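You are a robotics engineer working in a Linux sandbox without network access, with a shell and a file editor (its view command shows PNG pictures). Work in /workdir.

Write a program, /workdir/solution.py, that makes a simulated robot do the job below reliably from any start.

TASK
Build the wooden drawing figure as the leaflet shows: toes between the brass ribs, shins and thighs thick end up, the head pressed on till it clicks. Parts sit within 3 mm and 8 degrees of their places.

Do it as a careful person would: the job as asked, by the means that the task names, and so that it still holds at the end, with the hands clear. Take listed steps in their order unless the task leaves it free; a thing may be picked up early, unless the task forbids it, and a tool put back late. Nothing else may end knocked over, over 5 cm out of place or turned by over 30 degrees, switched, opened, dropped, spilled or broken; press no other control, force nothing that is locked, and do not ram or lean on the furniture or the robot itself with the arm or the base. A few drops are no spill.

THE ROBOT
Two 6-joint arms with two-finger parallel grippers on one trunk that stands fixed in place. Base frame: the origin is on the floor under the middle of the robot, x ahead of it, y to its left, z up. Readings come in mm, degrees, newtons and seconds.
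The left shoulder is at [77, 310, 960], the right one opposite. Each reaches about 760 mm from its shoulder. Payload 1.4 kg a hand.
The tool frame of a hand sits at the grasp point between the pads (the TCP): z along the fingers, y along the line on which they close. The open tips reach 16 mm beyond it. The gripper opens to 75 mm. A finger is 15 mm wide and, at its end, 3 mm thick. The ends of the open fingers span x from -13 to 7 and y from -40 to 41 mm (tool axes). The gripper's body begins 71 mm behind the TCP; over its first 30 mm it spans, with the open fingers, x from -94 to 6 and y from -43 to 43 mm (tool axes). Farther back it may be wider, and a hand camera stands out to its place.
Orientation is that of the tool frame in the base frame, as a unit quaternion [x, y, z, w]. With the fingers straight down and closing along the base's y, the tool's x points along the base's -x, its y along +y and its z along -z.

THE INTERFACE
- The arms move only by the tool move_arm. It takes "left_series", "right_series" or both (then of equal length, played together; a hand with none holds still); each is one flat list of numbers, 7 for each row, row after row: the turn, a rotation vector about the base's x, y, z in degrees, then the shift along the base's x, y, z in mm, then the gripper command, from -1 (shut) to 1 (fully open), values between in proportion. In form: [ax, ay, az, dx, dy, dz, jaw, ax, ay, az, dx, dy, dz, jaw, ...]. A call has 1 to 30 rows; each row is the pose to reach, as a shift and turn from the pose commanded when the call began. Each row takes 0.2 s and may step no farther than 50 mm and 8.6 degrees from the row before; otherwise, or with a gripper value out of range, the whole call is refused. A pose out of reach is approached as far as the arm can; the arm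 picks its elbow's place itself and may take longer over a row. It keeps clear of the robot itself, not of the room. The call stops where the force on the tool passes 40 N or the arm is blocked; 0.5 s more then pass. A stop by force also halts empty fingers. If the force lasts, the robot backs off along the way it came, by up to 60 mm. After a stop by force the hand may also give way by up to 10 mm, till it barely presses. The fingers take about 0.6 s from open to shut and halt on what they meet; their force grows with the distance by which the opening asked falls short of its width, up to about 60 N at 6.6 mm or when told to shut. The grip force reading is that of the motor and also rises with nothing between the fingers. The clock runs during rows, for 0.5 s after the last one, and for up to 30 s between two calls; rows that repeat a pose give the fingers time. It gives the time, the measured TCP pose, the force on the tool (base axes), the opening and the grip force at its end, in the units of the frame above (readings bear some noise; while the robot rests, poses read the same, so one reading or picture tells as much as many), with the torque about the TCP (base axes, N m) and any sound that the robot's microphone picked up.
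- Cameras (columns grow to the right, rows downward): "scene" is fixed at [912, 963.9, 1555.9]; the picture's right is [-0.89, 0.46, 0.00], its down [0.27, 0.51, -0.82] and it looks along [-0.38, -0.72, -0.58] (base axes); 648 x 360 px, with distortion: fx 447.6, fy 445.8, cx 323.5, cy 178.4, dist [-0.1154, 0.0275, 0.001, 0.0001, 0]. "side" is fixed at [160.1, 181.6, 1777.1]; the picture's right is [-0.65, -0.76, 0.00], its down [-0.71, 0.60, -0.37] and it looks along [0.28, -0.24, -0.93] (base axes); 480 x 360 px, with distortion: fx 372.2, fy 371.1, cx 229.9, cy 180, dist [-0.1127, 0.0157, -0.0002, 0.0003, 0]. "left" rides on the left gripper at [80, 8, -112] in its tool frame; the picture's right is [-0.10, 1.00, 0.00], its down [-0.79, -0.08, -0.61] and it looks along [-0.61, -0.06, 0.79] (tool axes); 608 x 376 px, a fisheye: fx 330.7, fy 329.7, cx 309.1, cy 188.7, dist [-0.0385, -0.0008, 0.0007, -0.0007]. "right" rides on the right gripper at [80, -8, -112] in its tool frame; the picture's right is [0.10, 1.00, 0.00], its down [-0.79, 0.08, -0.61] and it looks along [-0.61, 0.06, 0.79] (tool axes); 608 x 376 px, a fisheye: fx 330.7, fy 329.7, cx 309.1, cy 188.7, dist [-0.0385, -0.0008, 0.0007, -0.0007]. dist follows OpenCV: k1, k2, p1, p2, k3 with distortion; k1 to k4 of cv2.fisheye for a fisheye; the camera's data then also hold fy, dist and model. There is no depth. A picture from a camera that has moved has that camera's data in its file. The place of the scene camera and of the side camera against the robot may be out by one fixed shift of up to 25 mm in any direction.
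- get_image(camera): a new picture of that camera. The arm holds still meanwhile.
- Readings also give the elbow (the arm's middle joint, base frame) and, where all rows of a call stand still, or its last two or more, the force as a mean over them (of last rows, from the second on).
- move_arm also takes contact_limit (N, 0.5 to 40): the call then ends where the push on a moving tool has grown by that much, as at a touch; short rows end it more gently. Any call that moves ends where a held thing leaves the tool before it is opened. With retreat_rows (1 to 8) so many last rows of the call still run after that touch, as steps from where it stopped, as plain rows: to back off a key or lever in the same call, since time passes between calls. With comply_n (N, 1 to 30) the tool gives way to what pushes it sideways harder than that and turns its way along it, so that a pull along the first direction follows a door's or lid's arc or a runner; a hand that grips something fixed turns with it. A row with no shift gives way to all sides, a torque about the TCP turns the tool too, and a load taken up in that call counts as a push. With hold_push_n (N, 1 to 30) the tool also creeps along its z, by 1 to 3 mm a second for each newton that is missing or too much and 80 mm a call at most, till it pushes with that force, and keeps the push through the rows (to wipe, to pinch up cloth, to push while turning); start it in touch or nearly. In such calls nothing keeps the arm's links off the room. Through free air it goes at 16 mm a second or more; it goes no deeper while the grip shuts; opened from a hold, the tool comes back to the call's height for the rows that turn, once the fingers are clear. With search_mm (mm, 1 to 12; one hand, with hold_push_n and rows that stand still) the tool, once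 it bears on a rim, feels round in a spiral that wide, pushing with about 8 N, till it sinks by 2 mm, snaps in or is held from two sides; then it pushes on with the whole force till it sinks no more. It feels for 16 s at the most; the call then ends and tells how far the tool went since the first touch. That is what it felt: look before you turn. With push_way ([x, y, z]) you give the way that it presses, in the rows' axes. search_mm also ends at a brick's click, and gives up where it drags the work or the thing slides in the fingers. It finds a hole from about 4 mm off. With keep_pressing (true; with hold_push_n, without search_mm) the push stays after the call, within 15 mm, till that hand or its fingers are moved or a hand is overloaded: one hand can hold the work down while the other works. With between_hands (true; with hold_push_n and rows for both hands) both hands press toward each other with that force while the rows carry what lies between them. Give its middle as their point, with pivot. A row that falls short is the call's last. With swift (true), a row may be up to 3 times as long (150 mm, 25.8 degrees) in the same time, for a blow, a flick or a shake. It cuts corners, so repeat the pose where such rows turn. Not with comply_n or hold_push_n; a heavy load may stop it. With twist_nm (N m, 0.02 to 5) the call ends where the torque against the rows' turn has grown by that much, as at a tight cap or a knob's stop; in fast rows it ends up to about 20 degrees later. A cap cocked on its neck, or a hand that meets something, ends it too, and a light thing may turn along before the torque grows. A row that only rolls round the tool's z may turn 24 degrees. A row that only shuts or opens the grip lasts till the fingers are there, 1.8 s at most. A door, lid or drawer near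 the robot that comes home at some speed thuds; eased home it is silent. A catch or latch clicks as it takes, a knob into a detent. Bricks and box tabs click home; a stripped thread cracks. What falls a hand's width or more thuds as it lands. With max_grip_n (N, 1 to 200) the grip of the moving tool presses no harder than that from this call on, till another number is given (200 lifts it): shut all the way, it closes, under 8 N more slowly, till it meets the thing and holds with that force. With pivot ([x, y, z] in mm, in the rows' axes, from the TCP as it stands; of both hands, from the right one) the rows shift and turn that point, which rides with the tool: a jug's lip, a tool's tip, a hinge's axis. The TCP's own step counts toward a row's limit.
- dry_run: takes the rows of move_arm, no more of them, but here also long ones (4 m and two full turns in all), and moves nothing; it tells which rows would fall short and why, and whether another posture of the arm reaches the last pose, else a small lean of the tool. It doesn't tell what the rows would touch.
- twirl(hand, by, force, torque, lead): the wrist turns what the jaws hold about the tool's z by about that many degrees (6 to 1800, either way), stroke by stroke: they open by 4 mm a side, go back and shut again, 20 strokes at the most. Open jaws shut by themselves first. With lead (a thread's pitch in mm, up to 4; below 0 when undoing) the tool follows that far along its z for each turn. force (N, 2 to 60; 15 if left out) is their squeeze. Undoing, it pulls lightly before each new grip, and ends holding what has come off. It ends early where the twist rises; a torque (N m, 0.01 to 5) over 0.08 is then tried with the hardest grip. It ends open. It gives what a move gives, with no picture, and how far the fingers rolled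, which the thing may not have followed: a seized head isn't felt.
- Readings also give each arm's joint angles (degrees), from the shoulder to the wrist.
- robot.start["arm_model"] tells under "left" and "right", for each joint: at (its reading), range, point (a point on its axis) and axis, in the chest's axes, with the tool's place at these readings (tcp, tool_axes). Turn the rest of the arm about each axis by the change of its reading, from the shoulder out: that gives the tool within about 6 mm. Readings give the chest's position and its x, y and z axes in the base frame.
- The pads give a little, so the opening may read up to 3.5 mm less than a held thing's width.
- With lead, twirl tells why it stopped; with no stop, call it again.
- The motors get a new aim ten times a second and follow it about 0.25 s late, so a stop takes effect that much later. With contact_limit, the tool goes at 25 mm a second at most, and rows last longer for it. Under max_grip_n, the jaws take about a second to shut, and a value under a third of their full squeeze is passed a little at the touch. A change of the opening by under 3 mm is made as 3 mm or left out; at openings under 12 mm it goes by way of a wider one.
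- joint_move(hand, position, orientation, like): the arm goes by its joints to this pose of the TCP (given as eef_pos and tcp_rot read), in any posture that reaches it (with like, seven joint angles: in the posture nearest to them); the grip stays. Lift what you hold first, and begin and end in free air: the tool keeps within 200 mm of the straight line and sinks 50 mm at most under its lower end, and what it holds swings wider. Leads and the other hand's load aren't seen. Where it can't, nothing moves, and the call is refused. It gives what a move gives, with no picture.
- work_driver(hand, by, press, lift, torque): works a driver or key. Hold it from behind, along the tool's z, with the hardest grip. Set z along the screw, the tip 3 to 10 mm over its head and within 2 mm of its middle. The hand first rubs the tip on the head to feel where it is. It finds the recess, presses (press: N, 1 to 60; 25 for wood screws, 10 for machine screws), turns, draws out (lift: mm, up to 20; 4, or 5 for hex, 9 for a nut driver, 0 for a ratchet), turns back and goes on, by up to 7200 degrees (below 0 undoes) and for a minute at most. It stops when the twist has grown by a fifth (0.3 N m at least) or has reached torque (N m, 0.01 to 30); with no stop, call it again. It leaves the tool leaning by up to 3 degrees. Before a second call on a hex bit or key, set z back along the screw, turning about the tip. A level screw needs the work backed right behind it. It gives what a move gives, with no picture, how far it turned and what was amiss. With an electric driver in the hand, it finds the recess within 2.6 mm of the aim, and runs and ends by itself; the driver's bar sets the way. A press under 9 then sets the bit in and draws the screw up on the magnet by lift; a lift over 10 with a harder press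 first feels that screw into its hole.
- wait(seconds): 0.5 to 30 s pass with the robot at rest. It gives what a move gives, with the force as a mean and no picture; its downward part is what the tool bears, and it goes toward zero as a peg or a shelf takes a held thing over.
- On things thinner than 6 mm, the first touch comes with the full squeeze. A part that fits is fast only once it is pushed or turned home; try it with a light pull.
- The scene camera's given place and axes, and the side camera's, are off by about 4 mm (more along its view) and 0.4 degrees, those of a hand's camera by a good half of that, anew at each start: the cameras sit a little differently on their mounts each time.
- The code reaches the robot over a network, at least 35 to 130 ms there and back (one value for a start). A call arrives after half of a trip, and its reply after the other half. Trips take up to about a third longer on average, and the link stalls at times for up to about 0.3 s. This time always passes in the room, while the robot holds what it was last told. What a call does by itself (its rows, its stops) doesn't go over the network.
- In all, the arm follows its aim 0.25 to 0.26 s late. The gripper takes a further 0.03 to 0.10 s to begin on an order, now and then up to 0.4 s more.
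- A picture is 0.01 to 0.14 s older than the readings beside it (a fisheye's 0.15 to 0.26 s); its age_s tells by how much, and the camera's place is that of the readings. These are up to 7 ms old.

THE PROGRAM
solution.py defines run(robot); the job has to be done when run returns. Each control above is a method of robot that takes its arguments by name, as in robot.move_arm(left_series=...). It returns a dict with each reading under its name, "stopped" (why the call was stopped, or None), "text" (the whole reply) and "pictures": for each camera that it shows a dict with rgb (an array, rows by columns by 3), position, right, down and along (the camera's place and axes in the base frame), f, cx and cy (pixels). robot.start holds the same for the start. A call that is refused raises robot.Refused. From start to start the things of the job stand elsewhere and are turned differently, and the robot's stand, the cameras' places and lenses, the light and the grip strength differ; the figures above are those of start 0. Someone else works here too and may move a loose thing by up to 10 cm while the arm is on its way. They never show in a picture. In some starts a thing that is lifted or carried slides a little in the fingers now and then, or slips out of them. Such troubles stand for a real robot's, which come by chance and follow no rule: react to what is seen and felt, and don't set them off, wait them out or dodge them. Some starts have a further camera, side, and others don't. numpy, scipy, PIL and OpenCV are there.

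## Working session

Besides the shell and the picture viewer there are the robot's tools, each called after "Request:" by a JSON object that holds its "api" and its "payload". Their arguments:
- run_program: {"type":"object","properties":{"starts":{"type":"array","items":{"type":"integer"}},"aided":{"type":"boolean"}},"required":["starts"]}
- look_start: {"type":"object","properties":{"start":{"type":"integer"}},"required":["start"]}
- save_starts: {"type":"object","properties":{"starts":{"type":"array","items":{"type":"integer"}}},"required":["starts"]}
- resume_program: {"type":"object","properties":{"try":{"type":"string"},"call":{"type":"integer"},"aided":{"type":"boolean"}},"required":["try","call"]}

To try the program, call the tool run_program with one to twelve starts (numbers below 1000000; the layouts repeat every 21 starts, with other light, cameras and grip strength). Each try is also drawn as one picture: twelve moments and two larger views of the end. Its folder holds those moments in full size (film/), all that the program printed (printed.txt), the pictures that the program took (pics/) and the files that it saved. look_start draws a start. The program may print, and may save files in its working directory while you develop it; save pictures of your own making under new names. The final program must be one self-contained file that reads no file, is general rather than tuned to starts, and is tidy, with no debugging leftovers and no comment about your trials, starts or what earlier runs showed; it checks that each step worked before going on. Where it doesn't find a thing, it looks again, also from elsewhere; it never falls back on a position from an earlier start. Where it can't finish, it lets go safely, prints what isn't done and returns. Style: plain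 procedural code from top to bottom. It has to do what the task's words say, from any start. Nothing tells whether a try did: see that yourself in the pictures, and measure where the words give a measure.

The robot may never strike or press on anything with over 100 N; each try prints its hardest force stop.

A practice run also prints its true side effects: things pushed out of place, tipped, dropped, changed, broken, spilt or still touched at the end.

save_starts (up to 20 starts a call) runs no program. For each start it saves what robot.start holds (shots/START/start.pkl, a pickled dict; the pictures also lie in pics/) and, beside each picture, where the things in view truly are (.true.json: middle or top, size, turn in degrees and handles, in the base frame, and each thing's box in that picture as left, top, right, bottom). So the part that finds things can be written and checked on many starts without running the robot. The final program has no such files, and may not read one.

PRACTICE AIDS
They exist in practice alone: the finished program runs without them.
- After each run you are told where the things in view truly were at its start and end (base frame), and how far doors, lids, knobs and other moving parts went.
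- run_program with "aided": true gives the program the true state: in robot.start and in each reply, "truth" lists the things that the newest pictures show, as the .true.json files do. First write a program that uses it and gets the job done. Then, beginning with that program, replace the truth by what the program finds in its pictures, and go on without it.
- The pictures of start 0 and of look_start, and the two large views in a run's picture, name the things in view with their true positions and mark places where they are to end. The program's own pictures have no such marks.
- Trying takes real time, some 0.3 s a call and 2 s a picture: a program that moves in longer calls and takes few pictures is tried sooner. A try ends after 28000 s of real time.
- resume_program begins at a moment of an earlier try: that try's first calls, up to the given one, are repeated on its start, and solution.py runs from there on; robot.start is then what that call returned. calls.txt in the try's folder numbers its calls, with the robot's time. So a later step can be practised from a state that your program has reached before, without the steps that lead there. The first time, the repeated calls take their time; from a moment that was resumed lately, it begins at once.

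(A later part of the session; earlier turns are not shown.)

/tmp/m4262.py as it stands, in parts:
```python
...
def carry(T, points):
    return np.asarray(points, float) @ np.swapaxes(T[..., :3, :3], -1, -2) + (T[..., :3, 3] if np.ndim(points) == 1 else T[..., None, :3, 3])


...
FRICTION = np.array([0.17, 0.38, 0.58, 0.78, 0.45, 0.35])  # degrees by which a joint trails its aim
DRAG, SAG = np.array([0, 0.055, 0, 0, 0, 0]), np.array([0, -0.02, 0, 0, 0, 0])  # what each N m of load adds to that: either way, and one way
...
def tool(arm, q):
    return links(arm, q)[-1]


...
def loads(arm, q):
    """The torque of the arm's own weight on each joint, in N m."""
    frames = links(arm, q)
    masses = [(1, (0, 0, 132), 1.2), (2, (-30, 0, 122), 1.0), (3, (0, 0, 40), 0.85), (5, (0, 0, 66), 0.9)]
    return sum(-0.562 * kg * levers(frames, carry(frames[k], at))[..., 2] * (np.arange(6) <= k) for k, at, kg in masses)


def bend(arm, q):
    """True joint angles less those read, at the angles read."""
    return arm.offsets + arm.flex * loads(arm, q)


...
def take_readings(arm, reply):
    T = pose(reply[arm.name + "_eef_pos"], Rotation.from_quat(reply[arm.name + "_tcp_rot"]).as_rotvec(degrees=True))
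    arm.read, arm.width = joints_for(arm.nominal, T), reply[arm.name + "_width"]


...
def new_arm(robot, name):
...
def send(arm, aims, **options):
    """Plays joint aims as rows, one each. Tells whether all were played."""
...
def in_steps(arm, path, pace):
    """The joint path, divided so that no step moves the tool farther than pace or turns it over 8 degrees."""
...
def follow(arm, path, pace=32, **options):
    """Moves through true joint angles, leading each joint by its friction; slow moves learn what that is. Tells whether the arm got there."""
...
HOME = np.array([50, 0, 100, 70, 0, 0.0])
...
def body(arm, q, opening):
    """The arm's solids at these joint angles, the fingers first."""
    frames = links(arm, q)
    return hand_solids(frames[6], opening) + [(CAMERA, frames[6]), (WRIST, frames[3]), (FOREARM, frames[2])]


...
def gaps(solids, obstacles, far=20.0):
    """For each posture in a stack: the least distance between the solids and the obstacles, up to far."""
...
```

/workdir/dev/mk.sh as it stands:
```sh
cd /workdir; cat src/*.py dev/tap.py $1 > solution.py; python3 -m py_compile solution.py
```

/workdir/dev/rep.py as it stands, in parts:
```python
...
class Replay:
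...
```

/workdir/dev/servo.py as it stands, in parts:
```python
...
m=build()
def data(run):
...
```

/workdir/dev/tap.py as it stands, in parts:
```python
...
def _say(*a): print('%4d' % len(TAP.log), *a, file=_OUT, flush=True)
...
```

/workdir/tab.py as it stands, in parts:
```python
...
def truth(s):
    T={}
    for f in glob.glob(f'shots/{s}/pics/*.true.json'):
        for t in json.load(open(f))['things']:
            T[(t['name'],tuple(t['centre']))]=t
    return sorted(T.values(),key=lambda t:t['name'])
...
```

View /workdir/start0/pics/000_side.png

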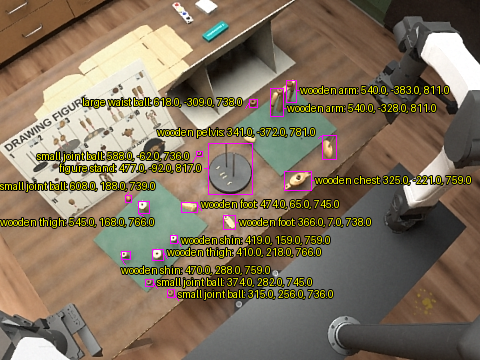

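```bash
cd /workdir && ls; ls runs; cat dev/rep.py dev/plan1.py dev/all.sh dev/tr.sh dev/vs.py dev/t_cap.py; ls runs/014_start12 | head -30; cat shots/0/pics/000_scene.true.json | head -c 2500
```

```text
__pycache__
dev
pics
runs
shots
solution.py
src
start0
tab.py
tab2.py
002_start1
004_start0
005_start0
006_start0
006_start5
006_start9
007_start0
007_start5
007_start9
008_start0
008_start12
008_start8
009_start0
009_start12
009_start8
010_start0
011_start0
012_start0
012_start1
012_start10
012_start2
012_start3
012_start4
012_start5
012_start6
012_start7
012_start8
012_start9
013_start12
013_start13
013_start18
013_start19
013_start20
014_start12
015_start12
016_start2
016_start3
016_start5
016_start6
017_start3
018_start3
tmp
import sys,pickle,os,glob,json,time,importlib
import numpy as np, cv2
os.chdir('/workdir'); sys.path[:0]=['/workdir','/workdir/dev']
np.set_printoptions(precision=2,suppress=True,linewidth=200)
from mont import mont
from tab import truth
def build(files=None):
    import types
    src=''.join(open(f).read() for f in (files or sorted(glob.glob('src/*.py'))))
    path=f'/tmp/m{os.getpid()}.py'; open(path,'w').write(src); m=types.ModuleType('m'); sys.modules['m']=m; exec(compile(src,path,'exec'),m.__dict__); return m
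class Done(BaseException): pass
class Replay:
    class Refused(Exception): pass
    def __init__(s,run):
        s.dir=glob.glob(f'runs/{run}')[0]; s.log=pickle.load(open(s.dir+'/log.pkl','rb')); s.start=s.log[0][2]; s.i=0
        s.pics=sorted([f for f in glob.glob(s.dir+'/pics/*.png') if not os.path.basename(f).startswith('000')],key=lambda f:int(os.path.basename(f).split('_')[0])); s.np=0
    def __getattr__(s,name):
        if name.startswith('__'): raise AttributeError
        def call(**k):
            s.i+=1
            if s.i>=len(s.log) or s.log[s.i][0]!=name: raise Done(f'{s.i} {name}')
            r=s.log[s.i][2]
            if isinstance(r,str): raise s.Refused(r)
            if name=='get_image':
                c=k['camera']; f=s.pics[s.np]; s.np+=1
                if c not in f: raise Done(f'{s.i} camera')
                r={**r,'pictures':{c:{**r['pictures'][c],'rgb':np.ascontiguousarray(cv2.imread(f)[...,::-1])}}}
            return r
        return call
def overlay(m,v,items,X,half,size=300):
    z=m.unit(X-v.T[:3,3]); x=m.unit(np.cross(z,m.UP)); y=np.cross(z,x); g=np.linspace(-half,half,size)
    im=cv2.remap(np.ascontiguousarray(v.rgb[...,::-1]),m.project(v,X+g[None,:,None]*x+g[:,None,None]*y).astype(np.float32),None,cv2.INTER_CUBIC)
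    for form,T in items:
        P=m.outline(form,T,v)[0]; rim=np.ones(len(P)); D=P-v.T[:3,3]; D=D/(D@z)[:,None]*m.norm(X-v.T[:3,3])
        for a,b,r in zip(D@x,D@y,rim):
            if abs(a)<half and abs(b)<half: cv2.circle(im,(int(round((a/half+1)/2*(size-1)*4)),int(round((b/half+1)/2*(size-1)*4))),3,(255,0,255) if r else (255,255,0),-1,cv2.LINE_AA,2)
    return im
def top(m,v,z=730,res=1.,box=(200,900,-650,720)):
    X,Y=np.meshgrid(np.arange(box[1],box[0],-res),np.arange(box[3],box[2],-res),indexing='ij'); uv=m.project(v,np.dstack([X,Y,np.full_like(X,z)])).astype(np.float32)
    return cv2.remap(np.ascontiguousarray(v.rgb[...,::-1]),uv,None,cv2.INTER_LINEAR),cv2.remap(m.open_pixels(v),uv,None,cv2.INTER_NEAREST)
def load(m,s):
    arms,views,P=pickle.load(open(f'dev/cal{s}.pkl','rb'))
    for v in views: v.tones=m.tones(v.rgb); v.edges=m.edge_field(v.tones); v.free=m.open_pixels(v); v.fields={}; v.known=[]; v.other_hand=[]; v.arm.view=v
    return arms,views,P
KIND={'figure stand':'stand','large waist ball':'waist','small joint ball':'ball','wooden arm':'arm','wooden chest':'chest','wooden foot':'foot','wooden pelvis':'pelvis','wooden shin':'shin','wooden thigh':'thigh'}
def true_things(m,s):
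    out=[]
    for t in truth(s):
        k=KIND[t['name']]; f=m.FORMS[k]; T=m.pose(t['centre'])@m.spin('z',t['yaw'])@m.pose(-(f.corners.min(0)+f.corners.max(0))/2); it=m.thing(k,T); it.tilt=t['tilt']; it.c=np.array(t['centre']); it.yaw=t['yaw']; out.append(it)
    return out

def draw(m,v,items,k=1):
    im=cv2.resize(np.ascontiguousarray(v.rgb[...,::-1]),None,fx=k,fy=k,interpolation=cv2.INTER_CUBIC)
    for it in items:
        for p in m.outline(it.form,it.T,v,m.in_the_way(v,[]))[1]: cv2.circle(im,tuple(int(round(c*4)) for c in (p+.5)*k-.5),2,(255,0,255),-1,cv2.LINE_AA,2)
    return np.ascontiguousarray(im[::-1,::-1])
def box_middle(m,it): return m.carry(it.T,(it.form.corners.min(0)+it.form.corners.max(0))/2)
def loaddet(m,s):
    arms,views,w,C=pickle.load(open(f'dev/det{s}.pkl','rb'))
    for v in views: v.tones=m.tones(v.rgb); v.edges=m.edge_field(v.tones); v.fields={}; v.known=[]; v.other_hand=[]; v.arm.view=v
    for it in C+w.mats+w.leaflets+[w.stand]: it.form=m.FORMS[it.kind]
    TT=[x for x in true_things(m,s)]
    A=[(x.c[:2],box_middle(m,it)[:2]) for it in C for x in TT if x.kind==it.kind and x.kind in('thigh','shin','chest','pelvis','waist') and it.score>15 and m.norm((box_middle(m,it)-x.c)[:2])<40]
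    M=cv2.estimateAffinePartial2D(*map(np.array,zip(*A)))[0]
    for x in TT:
        c=np.r_[M@np.r_[x.c[:2],1],x.c[2]-730+w.table]; x.T=m.turned_about(x.c,(0,0,np.degrees(np.arctan2(M[1,0],M[0,0]))),c-x.c)@x.T; x.c0=x.c; x.c=c
    return arms,views,w,C,TT
def offline_world(m,s):
    arms,views,w,C,TT=loaddet(m,s); w.arms=arms; w.built=[]; w.loose=[]; w.fixed=[]; w.vacated=[]
    for k in sorted(set(m.KIT)-{'arm'}): w.loose+=[c for c in C if c.kind==k][:m.KIT.count(k)]
    rack=[c for c in C if c.kind=='rack'][0]; w.fixed=[m.thing('holder',rack.T)]; w.loose+=[m.thing('arm',rack.T@T) for T in m.ON_RACK]
    for it in w.loose:
        x=min(TT,key=lambda x:m.norm(x.c-box_middle(m,it)))
        if x.kind==it.kind and x.tilt in(0,180): it.T=x.T; it.T[2,3]=m.surface(w,it.T[:2,3]) if it.kind!='foot' else it.T[2,3]
        elif it.kind!='arm': it.T=m.raised(it.T,max(0,w.table-m.lowest(it)))
    for a in arms: a.read=m.for_side(a,m.HOME); a.held=None
    return w,views
from rep import *
m=build()
def pitch(T): return np.degrees(np.arccos(-T[2,2]))*(1 if T[2,0]<0 else -1)
for s in map(int,sys.argv[1:]):
    w,views=offline_world(m,s); line=''; t0=time.time()
    for step in m.STEPS:
      left=list(step)
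      while left:
        kind=left[0].kind; t=time.time()
        its=[x for x in w.loose if x.kind==kind]
        for d in range(3):
            for it in its:
                P=[(p,seat) for seat in left if (p:=m.plan_move(w,it,seat,d))]
                if P: break
            if P: break
        p,seat=min(P,key=lambda e:e[0].cost) if P else (None,left[0])
        line+=f' {kind}'+(f'{"+"*d}:{p.arm.name[0]} {pitch(p.start):.0f}'+(f'>{pitch(p.end):.0f}' if abs(pitch(p.end)-pitch(p.start))>5 else '')+(f' f{p.stop:.0f}' if p.stop else '')+(f' c{p.cost:.0f}' if p.cost>3 else '')+(f' w{p.grip.width:.0f}' if kind in('foot','pelvis','chest','arm') else '') if p else ':FAIL')+(f' t{time.time()-t:.0f}' if time.time()-t>5 else '')+' |'
        left=[x for x in left if x is not seat]
        w.loose=[x for x in w.loose if x is not it]; w.vacated.append(it.T[:3,3]); w.built.append(m.thing(kind,m.seat_pose(w,seat)))
    print(s,line,'%.0fs'%(time.time()-t0),flush=True)
export OMP_NUM_THREADS=1 OPENBLAS_NUM_THREADS=1
python3 $1 0 1 2 3 4 5 6 7 > /tmp/c1.txt 2>&1 & python3 $1 8 9 10 12 13 18 19 20 > /tmp/c2.txt 2>&1; wait; cat /tmp/c1.txt /tmp/c2.txt
# tr.sh run first last : compact trace
f=$(ls -d /workdir/runs/$1)/trace.txt
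grep -v '^ *\(File\|try:\|~\|\^\)' $f | awk -v a=${2:-0} -v b=${3:-99999} '{n=$1+0; if ($1 ~ /^[0-9]+$/) k=n; if (k>=a && k<=b) print}' | sed -e 's/np.float64//; s/array//g; s/  */ /g; s/\[ /[/g' | cut -c1-175 | awk '/glide to z/{sub(/^ */,""); s=s" | "int($5)" "$7" "$8" "$9; next} {if(s)print "    "s; s=""; print} END{if(s)print s}'
import sys,glob,cv2,os
sys.path.insert(0,'/workdir/dev')
from mont import mont
d=glob.glob('/workdir/runs/'+sys.argv[1])[0]; fs=sorted(f for p in sys.argv[2:] for f in glob.glob(d+'/v'+p+'*.jpg'))
mont([cv2.imread(f) for f in fs],2 if len(fs)>1 else 1,'/tmp/v.png',[os.path.basename(f)[1:-4] for f in fs])


def _run(robot):
    world = _load(robot, '/workdir/runs/016_start3/w0295.pkl')
    item = [i for i in world.loose if i.kind == 'shin'][0]; seat = STEPS[1][1]
    examine(world, item); plan = plan_move(world, item, seat, 0); take(world, plan); arm = plan.arm; helper = other_arm(world, arm)
    go(world, arm, joints_for(arm, raised(plan.end, seat.lift + HOVER)))
    hand = sight_in(world, arm, seat); hover = raised(hand, seat.lift + HOVER)
    glide(arm, hover); item.T = hand_pose(arm) @ item.in_hand
    v0 = photograph(arm); tip = carry(seat_pose(world, seat), (0, 0, seat.lift))
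    look(world, helper, item, [v0], np.tile(tip, (60, 1)) + np.random.default_rng(0).normal(size=(60, 3)) * 3)
    out = unit((tip - arm.base[:3, 3]) * (1, 1, 0)); side = np.cross(UP, out); rows = []
    for a, b in [(0, 0), (1, 0), (2, 0), (-1, 0), (-2, 0), (0, 1), (0, 2), (0, -1), (0, -2), (0, 0)]:
        h = pose(a * out + b * side) @ hand; _say('offset', a, b)
        glide(arm, raised(h, seat.lift + 7)); settle(arm, raised(h, seat.lift + 2), 0.7); ims = []
        for z in (None, -2, -5, -8, -11):
            if z: glide(arm, raised(h, seat.lift + z), pace=3); _say('  F', TAP.log[-1][2]['left_mean force'])
            if z in (None, -11):
                ims += [_crop(photograph(x), [], tip + 3 * UP, 12, 150) for x in (arm, helper)]
        rows.append(np.hstack(ims)); glide(arm, raised(h, seat.lift + HOVER))
    cv2.imwrite('cap.png', np.vstack([np.hstack(rows[k:k + 2]) for k in range(0, 10, 2)]))
calls.txt
film
film.png
log.pkl
pics
printed.txt
solution.py
trace.txt
v0095_examine_foot.jpg
v0100_take_foot.jpg
v0113_sight_in_foot.jpg
v0128_check_seat_foot.jpg
v0136_examine_foot.jpg
v0140_take_foot.jpg
v0153_sight_in_foot.jpg
v0165_sight_in_foot.jpg
v0181_check_seat_foot.jpg
v0188_examine_shin.jpg
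v0192_take_shin.jpg
v0205_sight_in_shin.jpg
v0217_sight_in_shin.jpg
v0235_check_seat_shin.jpg
v0243_examine_shin.jpg
v0248_take_shin.jpg
v0261_sight_in_shin.jpg
v0279_check_seat_shin.jpg
v0286_examine_ball.jpg
v0290_take_ball.jpg
v0303_sight_in_ball.jpg
v0321_check_seat_ball.jpg
{"time_s": 0.0, "things": [{"name": "figure stand", "centre": [477.0, -92.0, 817.0], "size": [130.0, 130.0, 175.0], "yaw": 173.0, "tilt": 0, "foot_top_z": [730.0, 905.0], "box": [267, 132, 308, 193]}, {"name": "wooden foot", "centre": [366.0, 7.0, 738.0], "size": [18.0, 45.0, 16.0], "yaw": -91.0, "tilt": 0, "foot_top_z": [730.0, 746.0], "box": [328, 183, 342, 191]}, {"name": "wooden foot", "centre": [474.0, 65.0, 745.0], "size": [18.0, 45.0, 16.0], "yaw": 129.0, "tilt": 33, "foot_top_z": [728.0, 761.0], "box": [306, 200, 317, 210]}, {"name": "wooden shin", "centre": [419.0, 159.0, 759.0], "size": [17.0, 17.0, 41.0], "yaw": -81.0, "tilt": 0, "foot_top_z": [739.0, 780.0], "box": [341, 206, 347, 221]}, {"name": "wooden shin", "centre": [470.0, 288.0, 759.0], "size": [17.0, 17.0, 41.0], "yaw": -81.0, "tilt": 0, "foot_top_z": [739.0, 780.0], "box": [349, 241, 356, 257]}, {"name": "small joint ball", "centre": [588.0, -62.0, 736.0], "size": [18.0, 18.0, 13.0], "yaw": 114.0, "tilt": 0, "foot_top_z": [730.0, 743.0], "box": [255, 192, 262, 197]}, {"name": "small joint ball", "centre": [315.0, 256.0, 736.0], "size": [18.0, 18.0, 13.0], "yaw": -68.0, "tilt": 0, "foot_top_z": [730.0, 743.0], "box": [392, 226, 399, 233]}, {"name": "wooden thigh", "centre": [545.0, 168.0, 766.0], "size": [26.0, 26.0, 54.0], "yaw": 40.0, "tilt": 0, "foot_top_z": [739.0, 793.0], "box": [299, 217, 309, 238]}, {"name": "wooden thigh", "centre": [410.0, 218.0, 766.0], "size": [26.0, 26.0, 54.0], "yaw": -81.0, "tilt": 0, "foot_top_z":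 [739.0, 793.0], "box": [354, 213, 364, 233]}, {"name": "small joint ball", "centre": [608.0, 188.0, 739.0], "size": [18.0, 18.0, 13.0], "yaw": 90.0, "tilt": 80, "foot_top_z": [726.0, 752.0], "box": [282, 244, 289, 252]}, {"name": "small joint ball", "centre": [374.0, 282.0, 745.0], "size": [18.0, 18.0, 13.0], "yaw": 104.0, "tilt": 0, "foot_top_z": [739.0, 752.0], "box": [379, 237, 386, 244]}, {"name": "wooden pelvis", "centre": [341.0, -372.0, 781.0], "size": [62.0, 29.0, 102.0], "yaw": -31.0, "tilt": 0, "foot_top_z": [730.0, 832.0], "box": [283, 107, 300, 133]}, {"name": "large waist ball", "centre": [618.0, -309.0, 738.0], "size": [26.0, 26.0, 16.0], "yaw": -3.0, "tilt": 0, "foot_top_z": [730.0, 746.0], "box": [219, 153, 227, 161]}, {"name": "wooden chest", "centre": [325.0, -221.0, 759.0], "size": [91.0, 32.0, 58.0], "yaw": -98.0, "tilt": 0, "foot_top_z": [730.0, 788.0], "box": [308, 133, 319, 153]}, {"name": "wooden arm", "centre": [540.0, -383.0, 811.0], "s
```

```bash
cd /workdir && sh dev/tr.sh 014_start12 | head -120; cat runs/014_start12/calls.txt | sed -n '90,130p' | cut -c1-150
```

```text
 89 == advance foot 2
 95 examine foot conf 0.62 [527.3 404.2 719.1] tilt 0.4 hd -173.6 low 1.1 [65 62]
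 95 take foot left pitch 42>42 w 18 stop 100 cost 3.7 seat [399.7 -41. 754. ]
 100 take foot conf 0.49 [527.2 403.9 718.8] tilt 0.0 hd -173.5 low 1.0 [51]
     | 736 [-0.7 -0.6 -1. | 775 [-0.9 0.4 -3.5]
 103 width 16.5
 113 sight_in stand conf 0.57 [396.5 -56.9 717.1] tilt 0.3 hd 83.1 low -1.0 [45 64 70]
 113 sight_in foot conf 0.61 [396.8 -40. 908.7] tilt 1.2 hd 83.2 low 190.3 [57 64 70]
 113 in hand [2.7 0.4 -3.9] [-0.7 0.7 0.2] fix [1.6 1.1 -2.6] [-0.6 -0.6 -0.2]
     | 909 [-0. 0.1 -1.7] | 899 [-0.2 -0.1 0. | 880 [-0.3 0.1 1.9] | 850 [-0.1 0.3 -1.4]
 118 !! None heard: thud
     | 921 [-0. -0.1 -1.2]
 128 check_seat foot conf 0.59 [401.3 -41.2 738.1] tilt 0.3 hd 83.7 low 20.2 [65 52]
 128 SEAT foot ((0.5919508608418009), ([0.7, -0.9, 2.3]), ([0.9, 1.2, -0.4]))
 128 == advance foot 1
 136 examine foot conf 0.69 [505.9 232.9 728.5] tilt 0.3 hd -2.5 low 1.6 [72 67]
 136 take foot left pitch 48>49 w 18 stop 96 cost 3.3 seat [393.2 -75.5 750.6]
 140 take foot conf 0.64 [505.9 233.6 728.7] tilt 0.0 hd -2.3 low 1.9 [66]
     | 742 [0.9 -0.8 1.8] | 783 [0.5 -0.2 -0.5]
 143 width 16.5
 153 sight_in stand conf 0.61 [399.6 -59.5 718.1] tilt 0.9 hd 82.8 low -0.7 [56 68 64]
 153 sight_in foot conf 0.58 [394.6 -74.3 905.8] tilt 4.0 hd 86.0 low 187.3 [57 66 59]
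 153 in hand [0.3 0.2 0.4] [-4.4 0.6 2.2] fix [2.8 -1.4 1.6] [-4.9 0.3 -3.2]
     | 910 [0.3 -2.5 -0.8] | 900 [2.6 -3.2 8.6] | 922 [-0.1 0.3 -1.7]
 165 sight_in stand conf 0.61 [397.6 -57.1 719.4] tilt 0.3 hd 82.8 low 1.3 [58 62 65]
 165 sight_in foot conf 0.61 [395.3 -76.9 906.2] tilt 7.5 hd 83.8 low 186.9 [63 64 64]
 165 in hand [0.9 0.6 -1.5] [3.6 0.3 -5.7] fix [-0.3 0.2 2.3] [7. -1.6 -0.9]
     | 911 [-0.9 1.2 -2. | 901 [-0.3 0.7 -1.6] | 878 [-0.3 0.6 -1.2] | 848 [0.1 0.8 -1.9]
 170 !! None heard: thud
     | 923 [0.6 0.7 -1.1]
 181 check_seat foot conf 0.53 [399.1 -76.6 738.7] tilt 4.6 hd 81.1 low 20.2 [61 44]
 181 SEAT foot ((0.5293090697863219), ([2. , -0.8, 1.1]), ([-3.4, -2.5, 1.5]))
 181 == advance shin 2
 188 examine shin conf 0.73 [455.7 186.3 728.6] tilt 0.1 hd -2.8 low 1.8 [76 73]
 188 take shin left pitch 60>60 w 17.4 stop 0 cost 0.3 seat [401.3 -35.5 784.9]
 192 take shin conf 0.68 [456.5 186.6 728.1] tilt 0.0 hd -2.8 low 1.3 [71]
     | 759 [-1. 1.3 0.7] | 801 [-0. 0.8 1.
 195 width 16.5
 205 sight_in stand conf 0.56 [401.2 -57.3 718.8] tilt 0.4 hd 82.5 low 0.5 [55 54 62]
 205 sight_in shin conf 0.62 [405. -38.7 909.5] tilt 1.9 hd -96.9 low 191.5 [64 55 70]
 205 in hand [-0. 0.4 -0.5] [-3.1 1. -0.4] fix [-1.2 -0.1 -1.7] [-1.2 1. 0. ]
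     | 929 [-0. 0.6 -0.8] | 919 [-0.2 -0.4 2.7] | 941 [0. 0.1 -1.8]
 217 sight_in stand conf 0.57 [400.8 -57.3 719.3] tilt 0.0 hd 82.9 low 1.5 [58 55 58]
 217 sight_in shin conf 0.58 [402.1 -40.5 906.4] tilt 3.5 hd -97.1 low 188.2 [59 54 66]
 217 in hand [-0.6 0. 0.6] [2. -0.1 -2.9] fix [-1. 0.5 2. ] [1. -3.3 -0. ]
     | 929 [0. -0.3 -2. | 919 [-0.5 -0. 0.9] | 905 [-0.6 0.1 -0.8] | 875 [-0. -0.2 1.3] | 845 [0.1 -0. -0.6] | 815 [-0.1 -0. -0. | 785 [0.2 -0.4 1.4] | 941 [-0.5 -0.4 0.4]
 235 check_seat shin conf 0.64 [405.7 -41.6 753.1] tilt 3.3 hd -92.6 low 34.9 [65 67]
 235 SEAT shin ((0.6444984305494095), ([3.3, -0.6, 0.9]), ([0.8, -3.3, 0. ]))
 235 == advance shin 1
 243 examine shin conf 0.70 [526.2 306.4 728.2] tilt 0.3 hd 2.6 low 1.3 [76 67]
 243 take shin left pitch 60>60 w 17.4 stop 0 cost 0.5 seat [393.6 -77. 784.5]
 248 take shin conf 0.75 [527.1 306.4 727.1] tilt 0.0 hd 2.5 low 0.3 [78]
     | 758 [-0.1 0.1 -1.5] | 798 [0.6 0.4 -2.
 251 width 16.8
 261 sight_in stand conf 0.56 [400.2 -60. 717.6] tilt 0.9 hd 83.5 low -1.2 [52 59 59]
 261 sight_in shin conf 0.65 [395.2 -77. 912.8] tilt 2.9 hd 55.2 low 194.7 [75 56 57]
 261 in hand [-0.4 0.6 -1.3] [-1.1 2.1 -0.6] fix [1.5 -0.8 -6. ] [0.7 -2.5 -0.1]
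     | 924 [0.4 1.1 -1.6] | 914 [-0.2 1.2 0.1] | 901 [-0.2 1. 0.3] | 871 [0.4 0.9 -0.5] | 841 [0.4 1. 1.1] | 811 [0. 1. -0.8] | 781 [0.4 0.7 1.3] | 937 [-0.2 -0.5 -2.8]
 279 check_seat shin conf 0.59 [398.5 -77.5 753.4] tilt 0.7 hd 56.6 low 35.6 [55 67]
 279 SEAT shin ((0.5948410813631001), ([-0.3, -1. , 0.8]), ([-0.4, 0.6, 0. ]))
 279 == advance ball 2
 286 examine ball conf 0.65 [384.3 360.2 719.8] tilt 3.2 hd -13.1 low 1.7 [67 66]
 286 take ball left pitch -30>-30 w 18 stop 0 cost 1.4 seat [404.6 -36. 808.7]
 290 take ball conf 0.68 [383.6 358.7 720.3] tilt 0.0 hd -13.1 low 2.5 [71]
     | 735 [1.1 0. 1.9] | 776 [0.2 0.7 -1.2]
 293 width 16.8
 303 sight_in stand conf 0.61 [401.6 -58.3 719.7] tilt 0.2 hd 82.9 low 1.6 [61 70 52]
 303 sight_in ball conf 0.58 [402.7 -39.6 907.1] tilt 2.4 hd -55.3 low 189.0 [62 59 46]
 303 in hand [-0.8 -2.2 -0.6] [-3.2 -0.8 2. ] fix [0.4 -0.6 1.6] [-1.6 -1.7 -0. ]
     | 913 [0.3 -0.2 -4.5] | 903 [0.1 0.3 1.2] | 900 [-0.8 0.6 -3.4] | 870 [-0.6 -0. 1.1] | 840 [-0.6 0.2 2.8] | 810 [-0.7 -0.2 1.5] | 921 [0.6 1. -1.2]
 321 check_seat ball conf 0.47 [403. -42.7 794.8] tilt 1.2 hd -58.5 low 76.9 [56 42]
 321 SEAT ball ((0.4709905947990103), ([-0.3, -1.2, 0.9]), ([0.9, -1.1, -0. ]))
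 321 == advance ball 1
 328 examine ball conf 0.56 [590.5 51.4 718.2] tilt 1.4 hd 2.5 low 0.3 [61 53]
 328 take ball right pitch 48>48 w 18 stop 0 cost 2.2 seat [395.9 -85. 809.8]
 335 take ball conf 0.59 [589.7 51.5 718.4] tilt 0.0 hd 2.4 low 0.6 [62]
     | 734 [3.6 2. 3.3] | 774 [-4.8 -2.4 -12.6]
 337 Traceback (most recent call last):
 filled = advance(world, open_seats)
 take(world, plan)
 raise Mishap(f"the hand met something beside the {item.kind}")
<run_path>.Mishap: the hand met something beside the ball

 337 real 362 cpu 67 {'photograph': 3, 'search': 12, 'fit': 2, 'first_look': 25, 'route': 23, 'look': 26, 'confirmed': 0, 'plan_move': 7, 'glide': 0, 'take': 1, 'sight_in': 10
90 158.9 s wait
91 159.0 s get_image
92 163.7 s move_arm
93 164.7 s wait
94 164.8 s get_image
95 167.7 s move_arm
96 174.4 s move_arm
97 176.2 s move_arm
98 177.2 s wait
99 177.3 s get_image
100 180.5 s move_arm
101 183.3 s move_arm
102 185.7 s move_arm
103 191.1 s move_arm
104 192.2 s wait
105 192.2 s get_image
106 197.6 s move_arm
107 198.7 s wait
108 198.7 s get_image
109 202.9 s move_arm
110 203.9 s wait
111 204.1 s get_image
112 209.6 s move_arm
113 212.1 s move_arm
114 214.1 s move_arm
115 216.3 s move_arm
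116 219.1 s move_arm
117 221.2 s move_arm
118 224.0 s move_arm
119 230.4 s move_arm
120 232.4 s move_arm
121 239.5 s move_arm
122 240.5 s move_arm
123 241.5 s wait
124 241.6 s get_image
125 247.7 s move_arm
126 248.7 s wait
127 248.8 s get_image
128 256.4 s move_arm
129 257.1 s move_arm
130 261.9 s move_arm
```

View /workdir/runs/014_start12/film.png

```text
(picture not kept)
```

```bash
cd /workdir && sh dev/tr.sh 016_start6 | tail -12; cat dev/servo.py; cat > dev/t_dither.py <<'EOF'


def _run(robot):
    np.set_printoptions(precision=2)
    arm = new_arm(robot, "left"); dice = np.random.default_rng(1)
    follow(arm, [HOME])
    def dither(q, top, low, n, hold):
        amp = np.repeat(np.linspace(top, low, n) * (-1.0) ** np.arange(n), hold)
        f = FRICTION + DRAG * np.abs(loads(arm, q))
        send(arm, np.vstack([q + amp[:, None] * f, [q, q]]))
    for q in (np.array([10, 20, 80, 40, 10, 20.]), np.array([-10, 45, 50, 30, -20, 40.])):
        for mode in ((1.8, 0.6, 14, 2), (2.4, 0.8, 28, 1), None):
            E = []
            for k in range(6):
                send(arm, in_steps(arm, [arm.aim, q + dice.normal(size=6) * 2, q], 30)[1:])
                take_readings(arm, robot.wait(seconds=0.5)); arm.way = np.sign(arm.aim - arm.read)
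                if mode: dither(q, *mode)
                else:
                    follow(arm, [q + bend(arm, q) + dice.normal(size=6) * 1.5]); follow(arm, [q + bend(arm, q)], 3)
                e0 = arm.read - q
                take_readings(arm, robot.wait(seconds=0.5))
                E.append(np.r_[arm.read - q, (tool(arm, arm.read) - tool(arm, q))[:3, 3], np.abs(arm.read - q - e0).max()])
            E = np.array(E); _say(mode, 'mean', E.mean(0), '\n      sd', E.std(0))
    T = tool(arm.nominal, HOME)
    for k in range(2):
        r = robot.joint_move(hand="left", position=T[:3, 3].tolist(), orientation=Rotation.from_matrix(T[:3, :3]).as_quat().tolist())
        take_readings(arm, r); arm.aim = HOME; _say('jm', arm.read - HOME, r['text'][:150])
        dither(HOME, 1.8, 0.6, 14, 2); _say('after', arm.read - HOME)
        send(arm, in_steps(arm, [arm.aim, HOME + 5], 30)[1:])
        send(arm, in_steps(arm, [arm.aim, HOME], 30)[1:]);  dither(HOME, 1.8, 0.6, 14, 2); _say('again', arm.read - HOME)
        send(arm, in_steps(arm, [arm.aim, HOME + (20, 10, 0, 0, 0, 0)], 30)[1:], contact_limit=0.5); _say(arm.sound[:200], arm.read - HOME)
        q = arm.aim; dither(q, 1.8, 0.6, 14, 2); _say('after stop', arm.read - q)
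EOF
sh dev/mk.sh dev/t_dither.py
```

```text
 89 == advance foot 2
 95 examine foot conf 0.67 [324. 197.5 724.7] tilt 1.6 hd 96.5 low 2.1 [72 62]
 100 !! None right hand out of reach, approached as far as the arm can: row 10 (row 10: the arm would meet the robot's body; short by 2.0 mm and 8.0 degrees)
 100 Traceback (most recent call last):
 filled = advance(world, open_seats)
 examine(world, item)
 views.append(look(world, arm, item, views))
 require(way is not None and follow(arm, way), f"the {arm.name} camera can't get to the {item.kind}")
 raise Mishap(trouble)
<run_path>.Mishap: the right camera can't get to the foot

 100 real 137 cpu 37 {'photograph': 1, 'search': 14, 'fit': 1, 'first_look': 35, 'route': 1, 'look': 1, 'confirmed': 0, 'plan_move': 0, 'advance': 2}
from rep import *
m=build()
def data(run):
    r=Replay(run); arms={n:m.new_arm(r,n) for n in('left','right')}; rows=[]
    for i,(name,k,rep) in enumerate(r.log):
        if name!='move_arm': continue
        n='left' if 'left_series' in k else 'right'; a=arms[n]; R=np.reshape(k[n+'_series'],(-1,7)); S=m.tool(a.nominal,a.aim)
        P=m.pose(S[:3,3]+R[:,3:6],R[:,:3])@m.pose(turn=m.turn_of(S)); Q=m.joints_for(a.nominal,P); before=a.read; aim0=a.aim
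        m.take_readings(a,rep); a.aim=Q[-1] if not rep['stopped'] else a.read
        rows.append(dict(i=i,n=n,Q=np.vstack([aim0,Q]),before=before,read=a.read,load=m.loads(a,a.read),force=np.array(rep[n+'_force']),jaw=R[-1,6],t=rep['clock'],pos=np.array(rep[n+'_eef_pos'])))
    return rows
if __name__=='__main__':
    rows=data(sys.argv[1]); lo,hi=map(int,sys.argv[2:4])
    np.set_printoptions(precision=2,formatter={'float':lambda v:'%6.2f'%v})
    for r in rows:
        if lo<=r['i']<=hi: print(r['i'],r['n'][0],len(r['Q']),'mv',r['read']-r['before'],'lag',r['Q'][-1]-r['read'],'ld',r['load'][1:4],'F',r['force'].round())
```

Request:
{"api": "run_program", "payload": {"starts": [3,7]}}

```text
start 3: the program ran to its end; ended at 68 s after 28 calls; force stops 0; side effects: none; picture: runs/019_start3/film.png
truly, at the start (base frame, mm): figure stand middle [486.0, -14.0, 817.0], turned -21.0 degrees; wooden foot middle [422.0, 196.0, 747.0], turned 28.0 degrees; wooden foot middle [495.0, 381.0, 738.0], turned -157.0 degrees; wooden shin middle [360.0, 185.0, 759.0], turned -90.0 degrees; wooden shin middle [430.0, 305.0, 759.0], turned -90.0 degrees; small joint ball middle [295.0, -51.0, 736.0], turned 19.0 degrees; small joint ball middle [312.0, 27.0, 736.0], turned 39.0 degrees; wooden thigh middle [500.0, 185.0, 766.0], turned -90.0 degrees; wooden thigh middle [346.0, 260.0, 766.0], turned 41.0 degrees; small joint ball middle [572.0, 130.0, 736.0], turned 111.0 degrees; small joint ball middle [280.0, 192.0, 736.0], turned -16.0 degrees; wooden pelvis middle [381.0, -256.0, 790.0], turned 10.0 degrees; large waist ball middle [414.0, -355.0, 747.0], turned -140.0 degrees; wooden chest middle [336.0, -324.0, 768.0], turned -33.0 degrees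; wooden arm middle [485.0, -355.0, 811.0], turned -103.0 degrees; wooden arm middle [497.0, -302.0, 811.0], turned 77.0 degrees
truly, at the end (base frame, mm): figure stand middle [486.0, -14.0, 817.0], turned -21.0 degrees; wooden foot middle [422.0, 196.0, 747.0], turned 28.0 degrees; wooden foot middle [495.0, 381.0, 738.0], turned -157.0 degrees; wooden shin middle [360.0, 185.0, 759.0], turned -90.0 degrees; wooden shin middle [430.0, 305.0, 759.0], turned -90.0 degrees; small joint ball middle [295.0, -51.0, 736.0], turned 19.0 degrees; small joint ball middle [312.0, 27.0, 736.0], turned 39.0 degrees; wooden thigh middle [500.0, 185.0, 766.0], turned -90.0 degrees; wooden thigh middle [346.0, 260.0, 766.0], turned 41.0 degrees; small joint ball middle [572.0, 130.0, 736.0], turned 111.0 degrees; small joint ball middle [280.0, 192.0, 736.0], turned -16.0 degrees; wooden pelvis middle [381.0, -256.0, 790.0], turned 10.0 degrees; large waist ball middle [414.0, -355.0, 747.0], turned -140.0 degrees; wooden chest middle [336.0, -324.0, 768.0], turned -33.0 degrees; wooden arm middle [485.0, -355.0, 811.0], turned -103.0 degrees; wooden arm middle [497.0, -302.0, 811.0], turned 77.0 degrees
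name)(**k)
             ~~~~~~~~~~~~~~~~~~^^^^^
           ~~~~~~~~~~~~^^
Refused: row 2 steps farther than a row can; nothing moved

start 7: the program ran to its end; ended at 67 s after 28 calls; force stops 0; side effects: none; picture: runs/019_start7/film.png
truly, at the start (base frame, mm): figure stand middle [548.0, -24.0, 817.0], turned -74.0 degrees; wooden foot middle [540.0, 420.0, 738.0], turned 108.0 degrees; wooden foot middle [619.0, 366.0, 738.0], turned 63.0 degrees; wooden shin middle [478.0, 171.0, 759.0], turned -90.0 degrees; wooden shin middle [548.0, 291.0, 759.0], turned -90.0 degrees; small joint ball middle [396.0, 297.0, 736.0], turned -39.0 degrees; small joint ball middle [412.0, 32.0, 736.0], turned -106.0 degrees; wooden thigh middle [599.0, 180.0, 766.0], turned 54.0 degrees; wooden thigh middle [466.0, 243.0, 766.0], turned -40.0 degrees; small joint ball middle [381.0, 219.0, 736.0], turned -12.0 degrees; small joint ball middle [548.0, 247.0, 745.0], turned 158.0 degrees; wooden pelvis middle [547.0, -306.0, 790.0], turned 40.0 degrees; large waist ball middle [391.0, -217.0, 738.0], turned 84.0 degrees; wooden chest middle [508.0, -208.0, 768.0], turned -16.0 degrees; wooden arm middle [608.0, -350.0, 811.0], turned -86.0 degrees; wooden arm middle [604.0, -295.0, 811.0], turned 94.0 degrees
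truly, at the end (base frame, mm): figure stand middle [548.0, -24.0, 817.0], turned -74.0 degrees; wooden foot middle [540.0, 420.0, 738.0], turned 108.0 degrees; wooden foot middle [619.0, 366.0, 738.0], turned 63.0 degrees; wooden shin middle [478.0, 171.0, 759.0], turned -90.0 degrees; wooden shin middle [548.0, 291.0, 759.0], turned -90.0 degrees; small joint ball middle [396.0, 297.0, 736.0], turned -39.0 degrees; small joint ball middle [412.0, 32.0, 736.0], turned -106.0 degrees; wooden thigh middle [599.0, 180.0, 766.0], turned 54.0 degrees; wooden thigh middle [466.0, 243.0, 766.0], turned -40.0 degrees; small joint ball middle [381.0, 219.0, 736.0], turned -12.0 degrees; small joint ball middle [548.0, 247.0, 745.0], turned 158.0 degrees; wooden pelvis middle [547.0, -306.0, 790.0], turned 40.0 degrees; large waist ball middle [391.0, -217.0, 738.0], turned 84.0 degrees; wooden chest middle [508.0, -208.0, 768.0], turned -16.0 degrees; wooden arm middle [608.0, -350.0, 811.0], turned -86.0 degrees; wooden arm middle [604.0, -295.0, 811.0], turned 94.0 degrees
name)(**k)
             ~~~~~~~~~~~~~~~~~~^^^^^
           ~~~~~~~~~~~~^^
Refused: row 2 steps farther than a row can; nothing moved
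```

```bash
cd /workdir && head -3 runs/019_start3/trace.txt runs/019_start7/trace.txt; sed -i 's/send(arm, np.vstack(\[q + amp\[:, None\] \* f, \[q, q\]\]))/send(arm, in_steps(arm, np.vstack([arm.aim, q + amp[:, None] * f * signs, [q, q]]), 40)[1:])/; s/def dither(q, top, low, n, hold):/def dither(q, top, low, n, hold, signs=np.array([1, 1, -1, 1, 1, 1])):/; s/(2.4, 0.8, 28, 1)/(1.5, 0.5, 20, 3)/' dev/t_dither.py; sh dev/mk.sh dev/t_dither.py
```

```text
==> runs/019_start3/trace.txt <==
  26 (1.8, 0.6, 14, 2) mean [-0.06  0.03  0.03 -0.03 -0.13 -0.12  0.07 -0.17 -0.42  0.07] 
      sd [0.08 0.1  0.18 0.1  0.1  0.05 0.78 0.58 0.68 0.07]
  29 Traceback (most recent call last):

==> runs/019_start7/trace.txt <==
  26 (1.8, 0.6, 14, 2) mean [-0.02  0.09  0.09 -0.1  -0.05 -0.04  0.12 -0.04 -1.12  0.02] 
      sd [0.13 0.19 0.47 0.36 0.11 0.11 0.9  0.81 2.21 0.04]
  29 Traceback (most recent call last):
```

Request:
{"api": "run_program", "payload": {"starts": [3]}}

```text
start 3: the program ran to its end; ended at 467 s after 195 calls; force stops 0; side effects: none; picture: runs/020_start3/film.png
truly, at the start (base frame, mm): figure stand middle [486.0, -14.0, 817.0], turned -21.0 degrees; wooden foot middle [422.0, 196.0, 747.0], turned 28.0 degrees; wooden foot middle [495.0, 381.0, 738.0], turned -157.0 degrees; wooden shin middle [360.0, 185.0, 759.0], turned -90.0 degrees; wooden shin middle [430.0, 305.0, 759.0], turned -90.0 degrees; small joint ball middle [295.0, -51.0, 736.0], turned 19.0 degrees; small joint ball middle [312.0, 27.0, 736.0], turned 39.0 degrees; wooden thigh middle [500.0, 185.0, 766.0], turned -90.0 degrees; wooden thigh middle [346.0, 260.0, 766.0], turned 41.0 degrees; small joint ball middle [572.0, 130.0, 736.0], turned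 111.0 degrees; small joint ball middle [280.0, 192.0, 736.0], turned -16.0 degrees; wooden pelvis middle [381.0, -256.0, 790.0], turned 10.0 degrees; large waist ball middle [414.0, -355.0, 747.0], turned -140.0 degrees; wooden chest middle [336.0, -324.0, 768.0], turned -33.0 degrees; wooden arm middle [485.0, -355.0, 811.0], turned -103.0 degrees; wooden arm middle [497.0, -302.0, 811.0], turned 77.0 degrees
truly, at the end (base frame, mm): figure stand middle [486.0, -14.0, 817.0], turned -21.0 degrees; wooden foot middle [422.0, 196.0, 747.0], turned 28.0 degrees; wooden foot middle [495.0, 381.0, 738.0], turned -157.0 degrees; wooden shin middle [360.0, 185.0, 759.0], turned -90.0 degrees; wooden shin middle [430.0, 305.0, 759.0], turned -90.0 degrees; small joint ball middle [295.0, -51.0, 736.0], turned 19.0 degrees; small joint ball middle [312.0, 27.0, 736.0], turned 39.0 degrees; wooden thigh middle [500.0, 185.0, 766.0], turned -90.0 degrees; wooden thigh middle [346.0, 260.0, 766.0], turned 41.0 degrees; small joint ball middle [572.0, 130.0, 736.0], turned 111.0 degrees; small joint ball middle [280.0, 192.0, 736.0], turned -16.0 degrees; wooden pelvis middle [381.0, -256.0, 790.0], turned 10.0 degrees; large waist ball middle [414.0, -355.0, 747.0], turned -140.0 degrees; wooden chest middle [336.0, -324.0, 768.0], turned -33.0 degrees; wooden arm middle [485.0, -355.0, 811.0], turned -103.0 degrees; wooden arm middle [497.0, -302.0, 811.0], turned 77.0 degrees
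```

```bash
cd /workdir && cat runs/020_start3/trace.txt
```

```text
  26 (1.8, 0.6, 14, 2) mean [-0.04  0.02  0.14 -0.12 -0.09 -0.08 -0.   -0.12 -0.8   0.03] 
      sd [0.06 0.08 0.16 0.15 0.13 0.05 0.48 0.37 0.45 0.02]
  62 (1.5, 0.5, 20, 3) mean [ 0.01  0.13  0.21 -0.11 -0.09  0.02 -0.23  0.31 -2.22  0.05] 
      sd [0.08 0.09 0.06 0.12 0.1  0.07 0.32 0.59 0.76 0.06]
  92 None mean [-0.09  0.12  0.11 -0.16  0.08 -0.01  0.47 -0.9  -1.34  0.09] 
      sd [0.11 0.11 0.32 0.13 0.19 0.13 0.96 1.09 1.88 0.09]
 116 (1.8, 0.6, 14, 2) mean [-0.    0.14  0.43 -0.3   0.03 -0.01  0.12 -0.14 -3.67  0.04] 
      sd [0.09 0.17 0.42 0.22 0.12 0.09 0.56 0.8  1.22 0.06]
 152 (1.5, 0.5, 20, 3) mean [ 0.01  0.22  0.26 -0.19 -0.11 -0.08  0.14  0.38 -3.56  0.03] 
      sd [0.04 0.13 0.4  0.33 0.12 0.11 0.18 0.41 1.51 0.03]
 182 None mean [ 0.06 -0.21  0.35 -0.25 -0.01 -0.05 -0.3   0.68  0.38  0.07] 
      sd [0.06 0.15 0.52 0.43 0.17 0.13 0.96 0.76 2.28 0.06]
 183 jm [-0.04  0.61 -0.55 -0.46 -0.29  0.51] clock: 420.4
left_eef_pos: [235.7, 511.0, 996.3]
left_tcp_rot: [-0.417, 0.905, 0.041, 0.081]
left_force: [2.9, 3.7, 1.1]
left_ft_torque: [0.15, -0.02,
 184 after [-0.03  0.02  0.18 -0.15  0.07 -0.14]
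 187 again [ 0.14  0.05  0.22 -0.12  0.04 -0.11]
 188    !! stopped in row 1 (left hand): the force on the tool changed by as much as was asked; the commanded pose now lies on the row's line, as far along as the tool got stopped in row 1 (left hand): the force on the tool changed by as much as was asked; the commanded pose now lies on the row's line, as far along as the tool got
 188 clock: 437.0
left_eef_pos: [232.2, 507.8, 995.3]
left_tcp_rot: [-0.424, 0.901, 0.036, 0.078]
left_force: [0.6, -0.4, 0.6]
left_ft_torque: [-0.04, 0.0, -0.03]
left_width: 75.1
left_finger_force: 0.0
le [ 0.4   0.08  0.21 -0.15  0.07 -0.01]
 189 after stop [-0.02  0.38 -0.22  0.06 -0.1   0.03]
 190 jm [ 0.32  0.47 -0.1  -0.08  0.13  0.06] clock: 444.3
left_eef_pos: [233.3, 508.4, 994.9]
left_tcp_rot: [-0.423, 0.902, 0.035, 0.077]
left_force: [0.9, 1.2, 0.9]
left_ft_torque: [0.01, 0.0, 0
 191 after [ 0.05  0.1  -0.02  0.17 -0.    0.06]
 194 again [0.15 0.18 0.04 0.18 0.06 0.05]
 195    !! stopped in row 1 (left hand): the force on the tool changed by as much as was asked; the commanded pose now lies on the row's line, as far along as the tool got stopped in row 1 (left hand): the force on the tool changed by as much as was asked; the commanded pose now lies on the row's line, as far along as the tool got
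 195 clock: 460.8
left_eef_pos: [231.9, 507.2, 995.7]
left_tcp_rot: [-0.423, 0.902, 0.036, 0.076]
left_force: [-1.1, -0.6, 0.3]
left_ft_torque: [0.01, -0.03, 0.0]
left_width: 75.1
left_finger_force: 0.0
le [ 0.29  0.14  0.06  0.15 -0.03  0.05]
 196 after stop [-0.06 -0.01  0.2  -0.24  0.14 -0.07]
 196 real 112 cpu 2 {}
```

```bash
cd /workdir && cat > /tmp/a.py <<'EOF'
import sys; sys.path.insert(0,'/workdir/dev')
from servo import *
rows=data('016_start6'); r=rows[-1]; rp=Replay('016_start6'); a=m.new_arm(rp,r['n'])
for q in r['Q'][6:13]:
    S=m.body(a,q[None],75)
    print(q.round(),[ (round(m.gaps([s],[m.TRUNK],200.)[0]), m.carry(s[1][0],s[0].corners)[np.argmin(m.carry(s[1][0],s[0].corners)[:,0])].round().tolist()) for s in S[2:]])
for s in range(21):
    print(s,[ (t['name'].split()[-1 if 'large' not in t['name'] else 1],t['tilt']) for t in truth(s) if t['tilt']>5 and 'arm' not in t['name']], [(t['centre'][:2],t['yaw']) for t in truth(s) if 'stand' in t['name']])
EOF
python3 /tmp/a.py
```

```text
[ 50.  36. 103.  35.  16.  40.] [(119, [273.0, -8.0, 970.0]), (46, [181.0, -9.0, 886.0]), (98, [252.0, -15.0, 1057.0]), (120, [105.0, -182.0, 1180.0])]
[ 51.  36. 104.  36.  20.  47.] [(115, [262.0, 1.0, 967.0]), (41, [174.0, 4.0, 877.0]), (90, [243.0, -10.0, 1056.0]), (115, [101.0, -181.0, 1180.0])]
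[ 53.  36. 104.  37.  24.  53.] [(112, [250.0, 9.0, 963.0]), (42, [166.0, -26.0, 877.0]), (82, [234.0, -5.0, 1056.0]), (107, [98.0, -180.0, 1181.0])]
[ 55.  36. 105.  37.  28.  59.] [(96, [239.0, 17.0, 958.0]), (35, [159.0, -14.0, 867.0]), (74, [224.0, -0.0, 1055.0]), (99, [94.0, -179.0, 1181.0])]
[ 57.  36. 105.  38.  32.  66.] [(89, [228.0, 24.0, 954.0]), (29, [153.0, -3.0, 857.0]), (66, [215.0, 4.0, 1054.0]), (93, [90.0, -178.0, 1182.0])]
[ 58.  36. 106.  39.  36.  72.] [(90, [218.0, 30.0, 949.0]), (25, [149.0, 8.0, 847.0]), (59, [205.0, 8.0, 915.0]), (84, [87.0, -177.0, 1182.0])]
[ 60.  36. 106.  40.  40.  79.] [(80, [207.0, 13.0, 954.0]), (23, [146.0, 17.0, 837.0]), (53, [194.0, 9.0, 915.0]), (74, [83.0, -176.0, 1183.0])]
0 [('ball', 80), ('foot', 33)] [([477.0, -92.0], 173.0)]
1 [('waist', 29), ('ball', 100), ('foot', 28)] [([495.0, 15.0], -167.0)]
2 [('waist', 180)] [([517.0, -97.0], 175.0)]
3 [] [([486.0, -14.0], -21.0)]
4 [('ball', 122), ('foot', 39)] [([465.0, -86.0], -116.0)]
5 [] [([449.0, -69.0], -87.0)]
6 [] [([477.0, -118.0], -63.0)]
7 [] [([548.0, -24.0], -74.0)]
8 [('chest', 83), ('foot', 43)] [([473.0, -105.0], 0.0)]
9 [] [([452.0, -96.0], -80.0)]
10 [('waist', 99)] [([504.0, -62.0], 86.0)]
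11 [] [([482.0, -18.0], 14.0)]
12 [('ball', 122), ('pelvis', 98)] [([470.0, -29.0], 85.0)]
13 [('waist', 35)] [([598.0, 48.0], -98.0)]
14 [] [([467.0, 22.0], -89.0)]
15 [] [([494.0, -53.0], -176.0)]
16 [] [([504.0, -40.0], 2.0)]
17 [] [([462.0, 15.0], 109.0)]
18 [] [([542.0, 196.0], 77.0)]
19 [] [([475.0, 68.0], -22.0)]
20 [('foot', 92), ('foot', 19)] [([505.0, 33.0], -84.0)]
```

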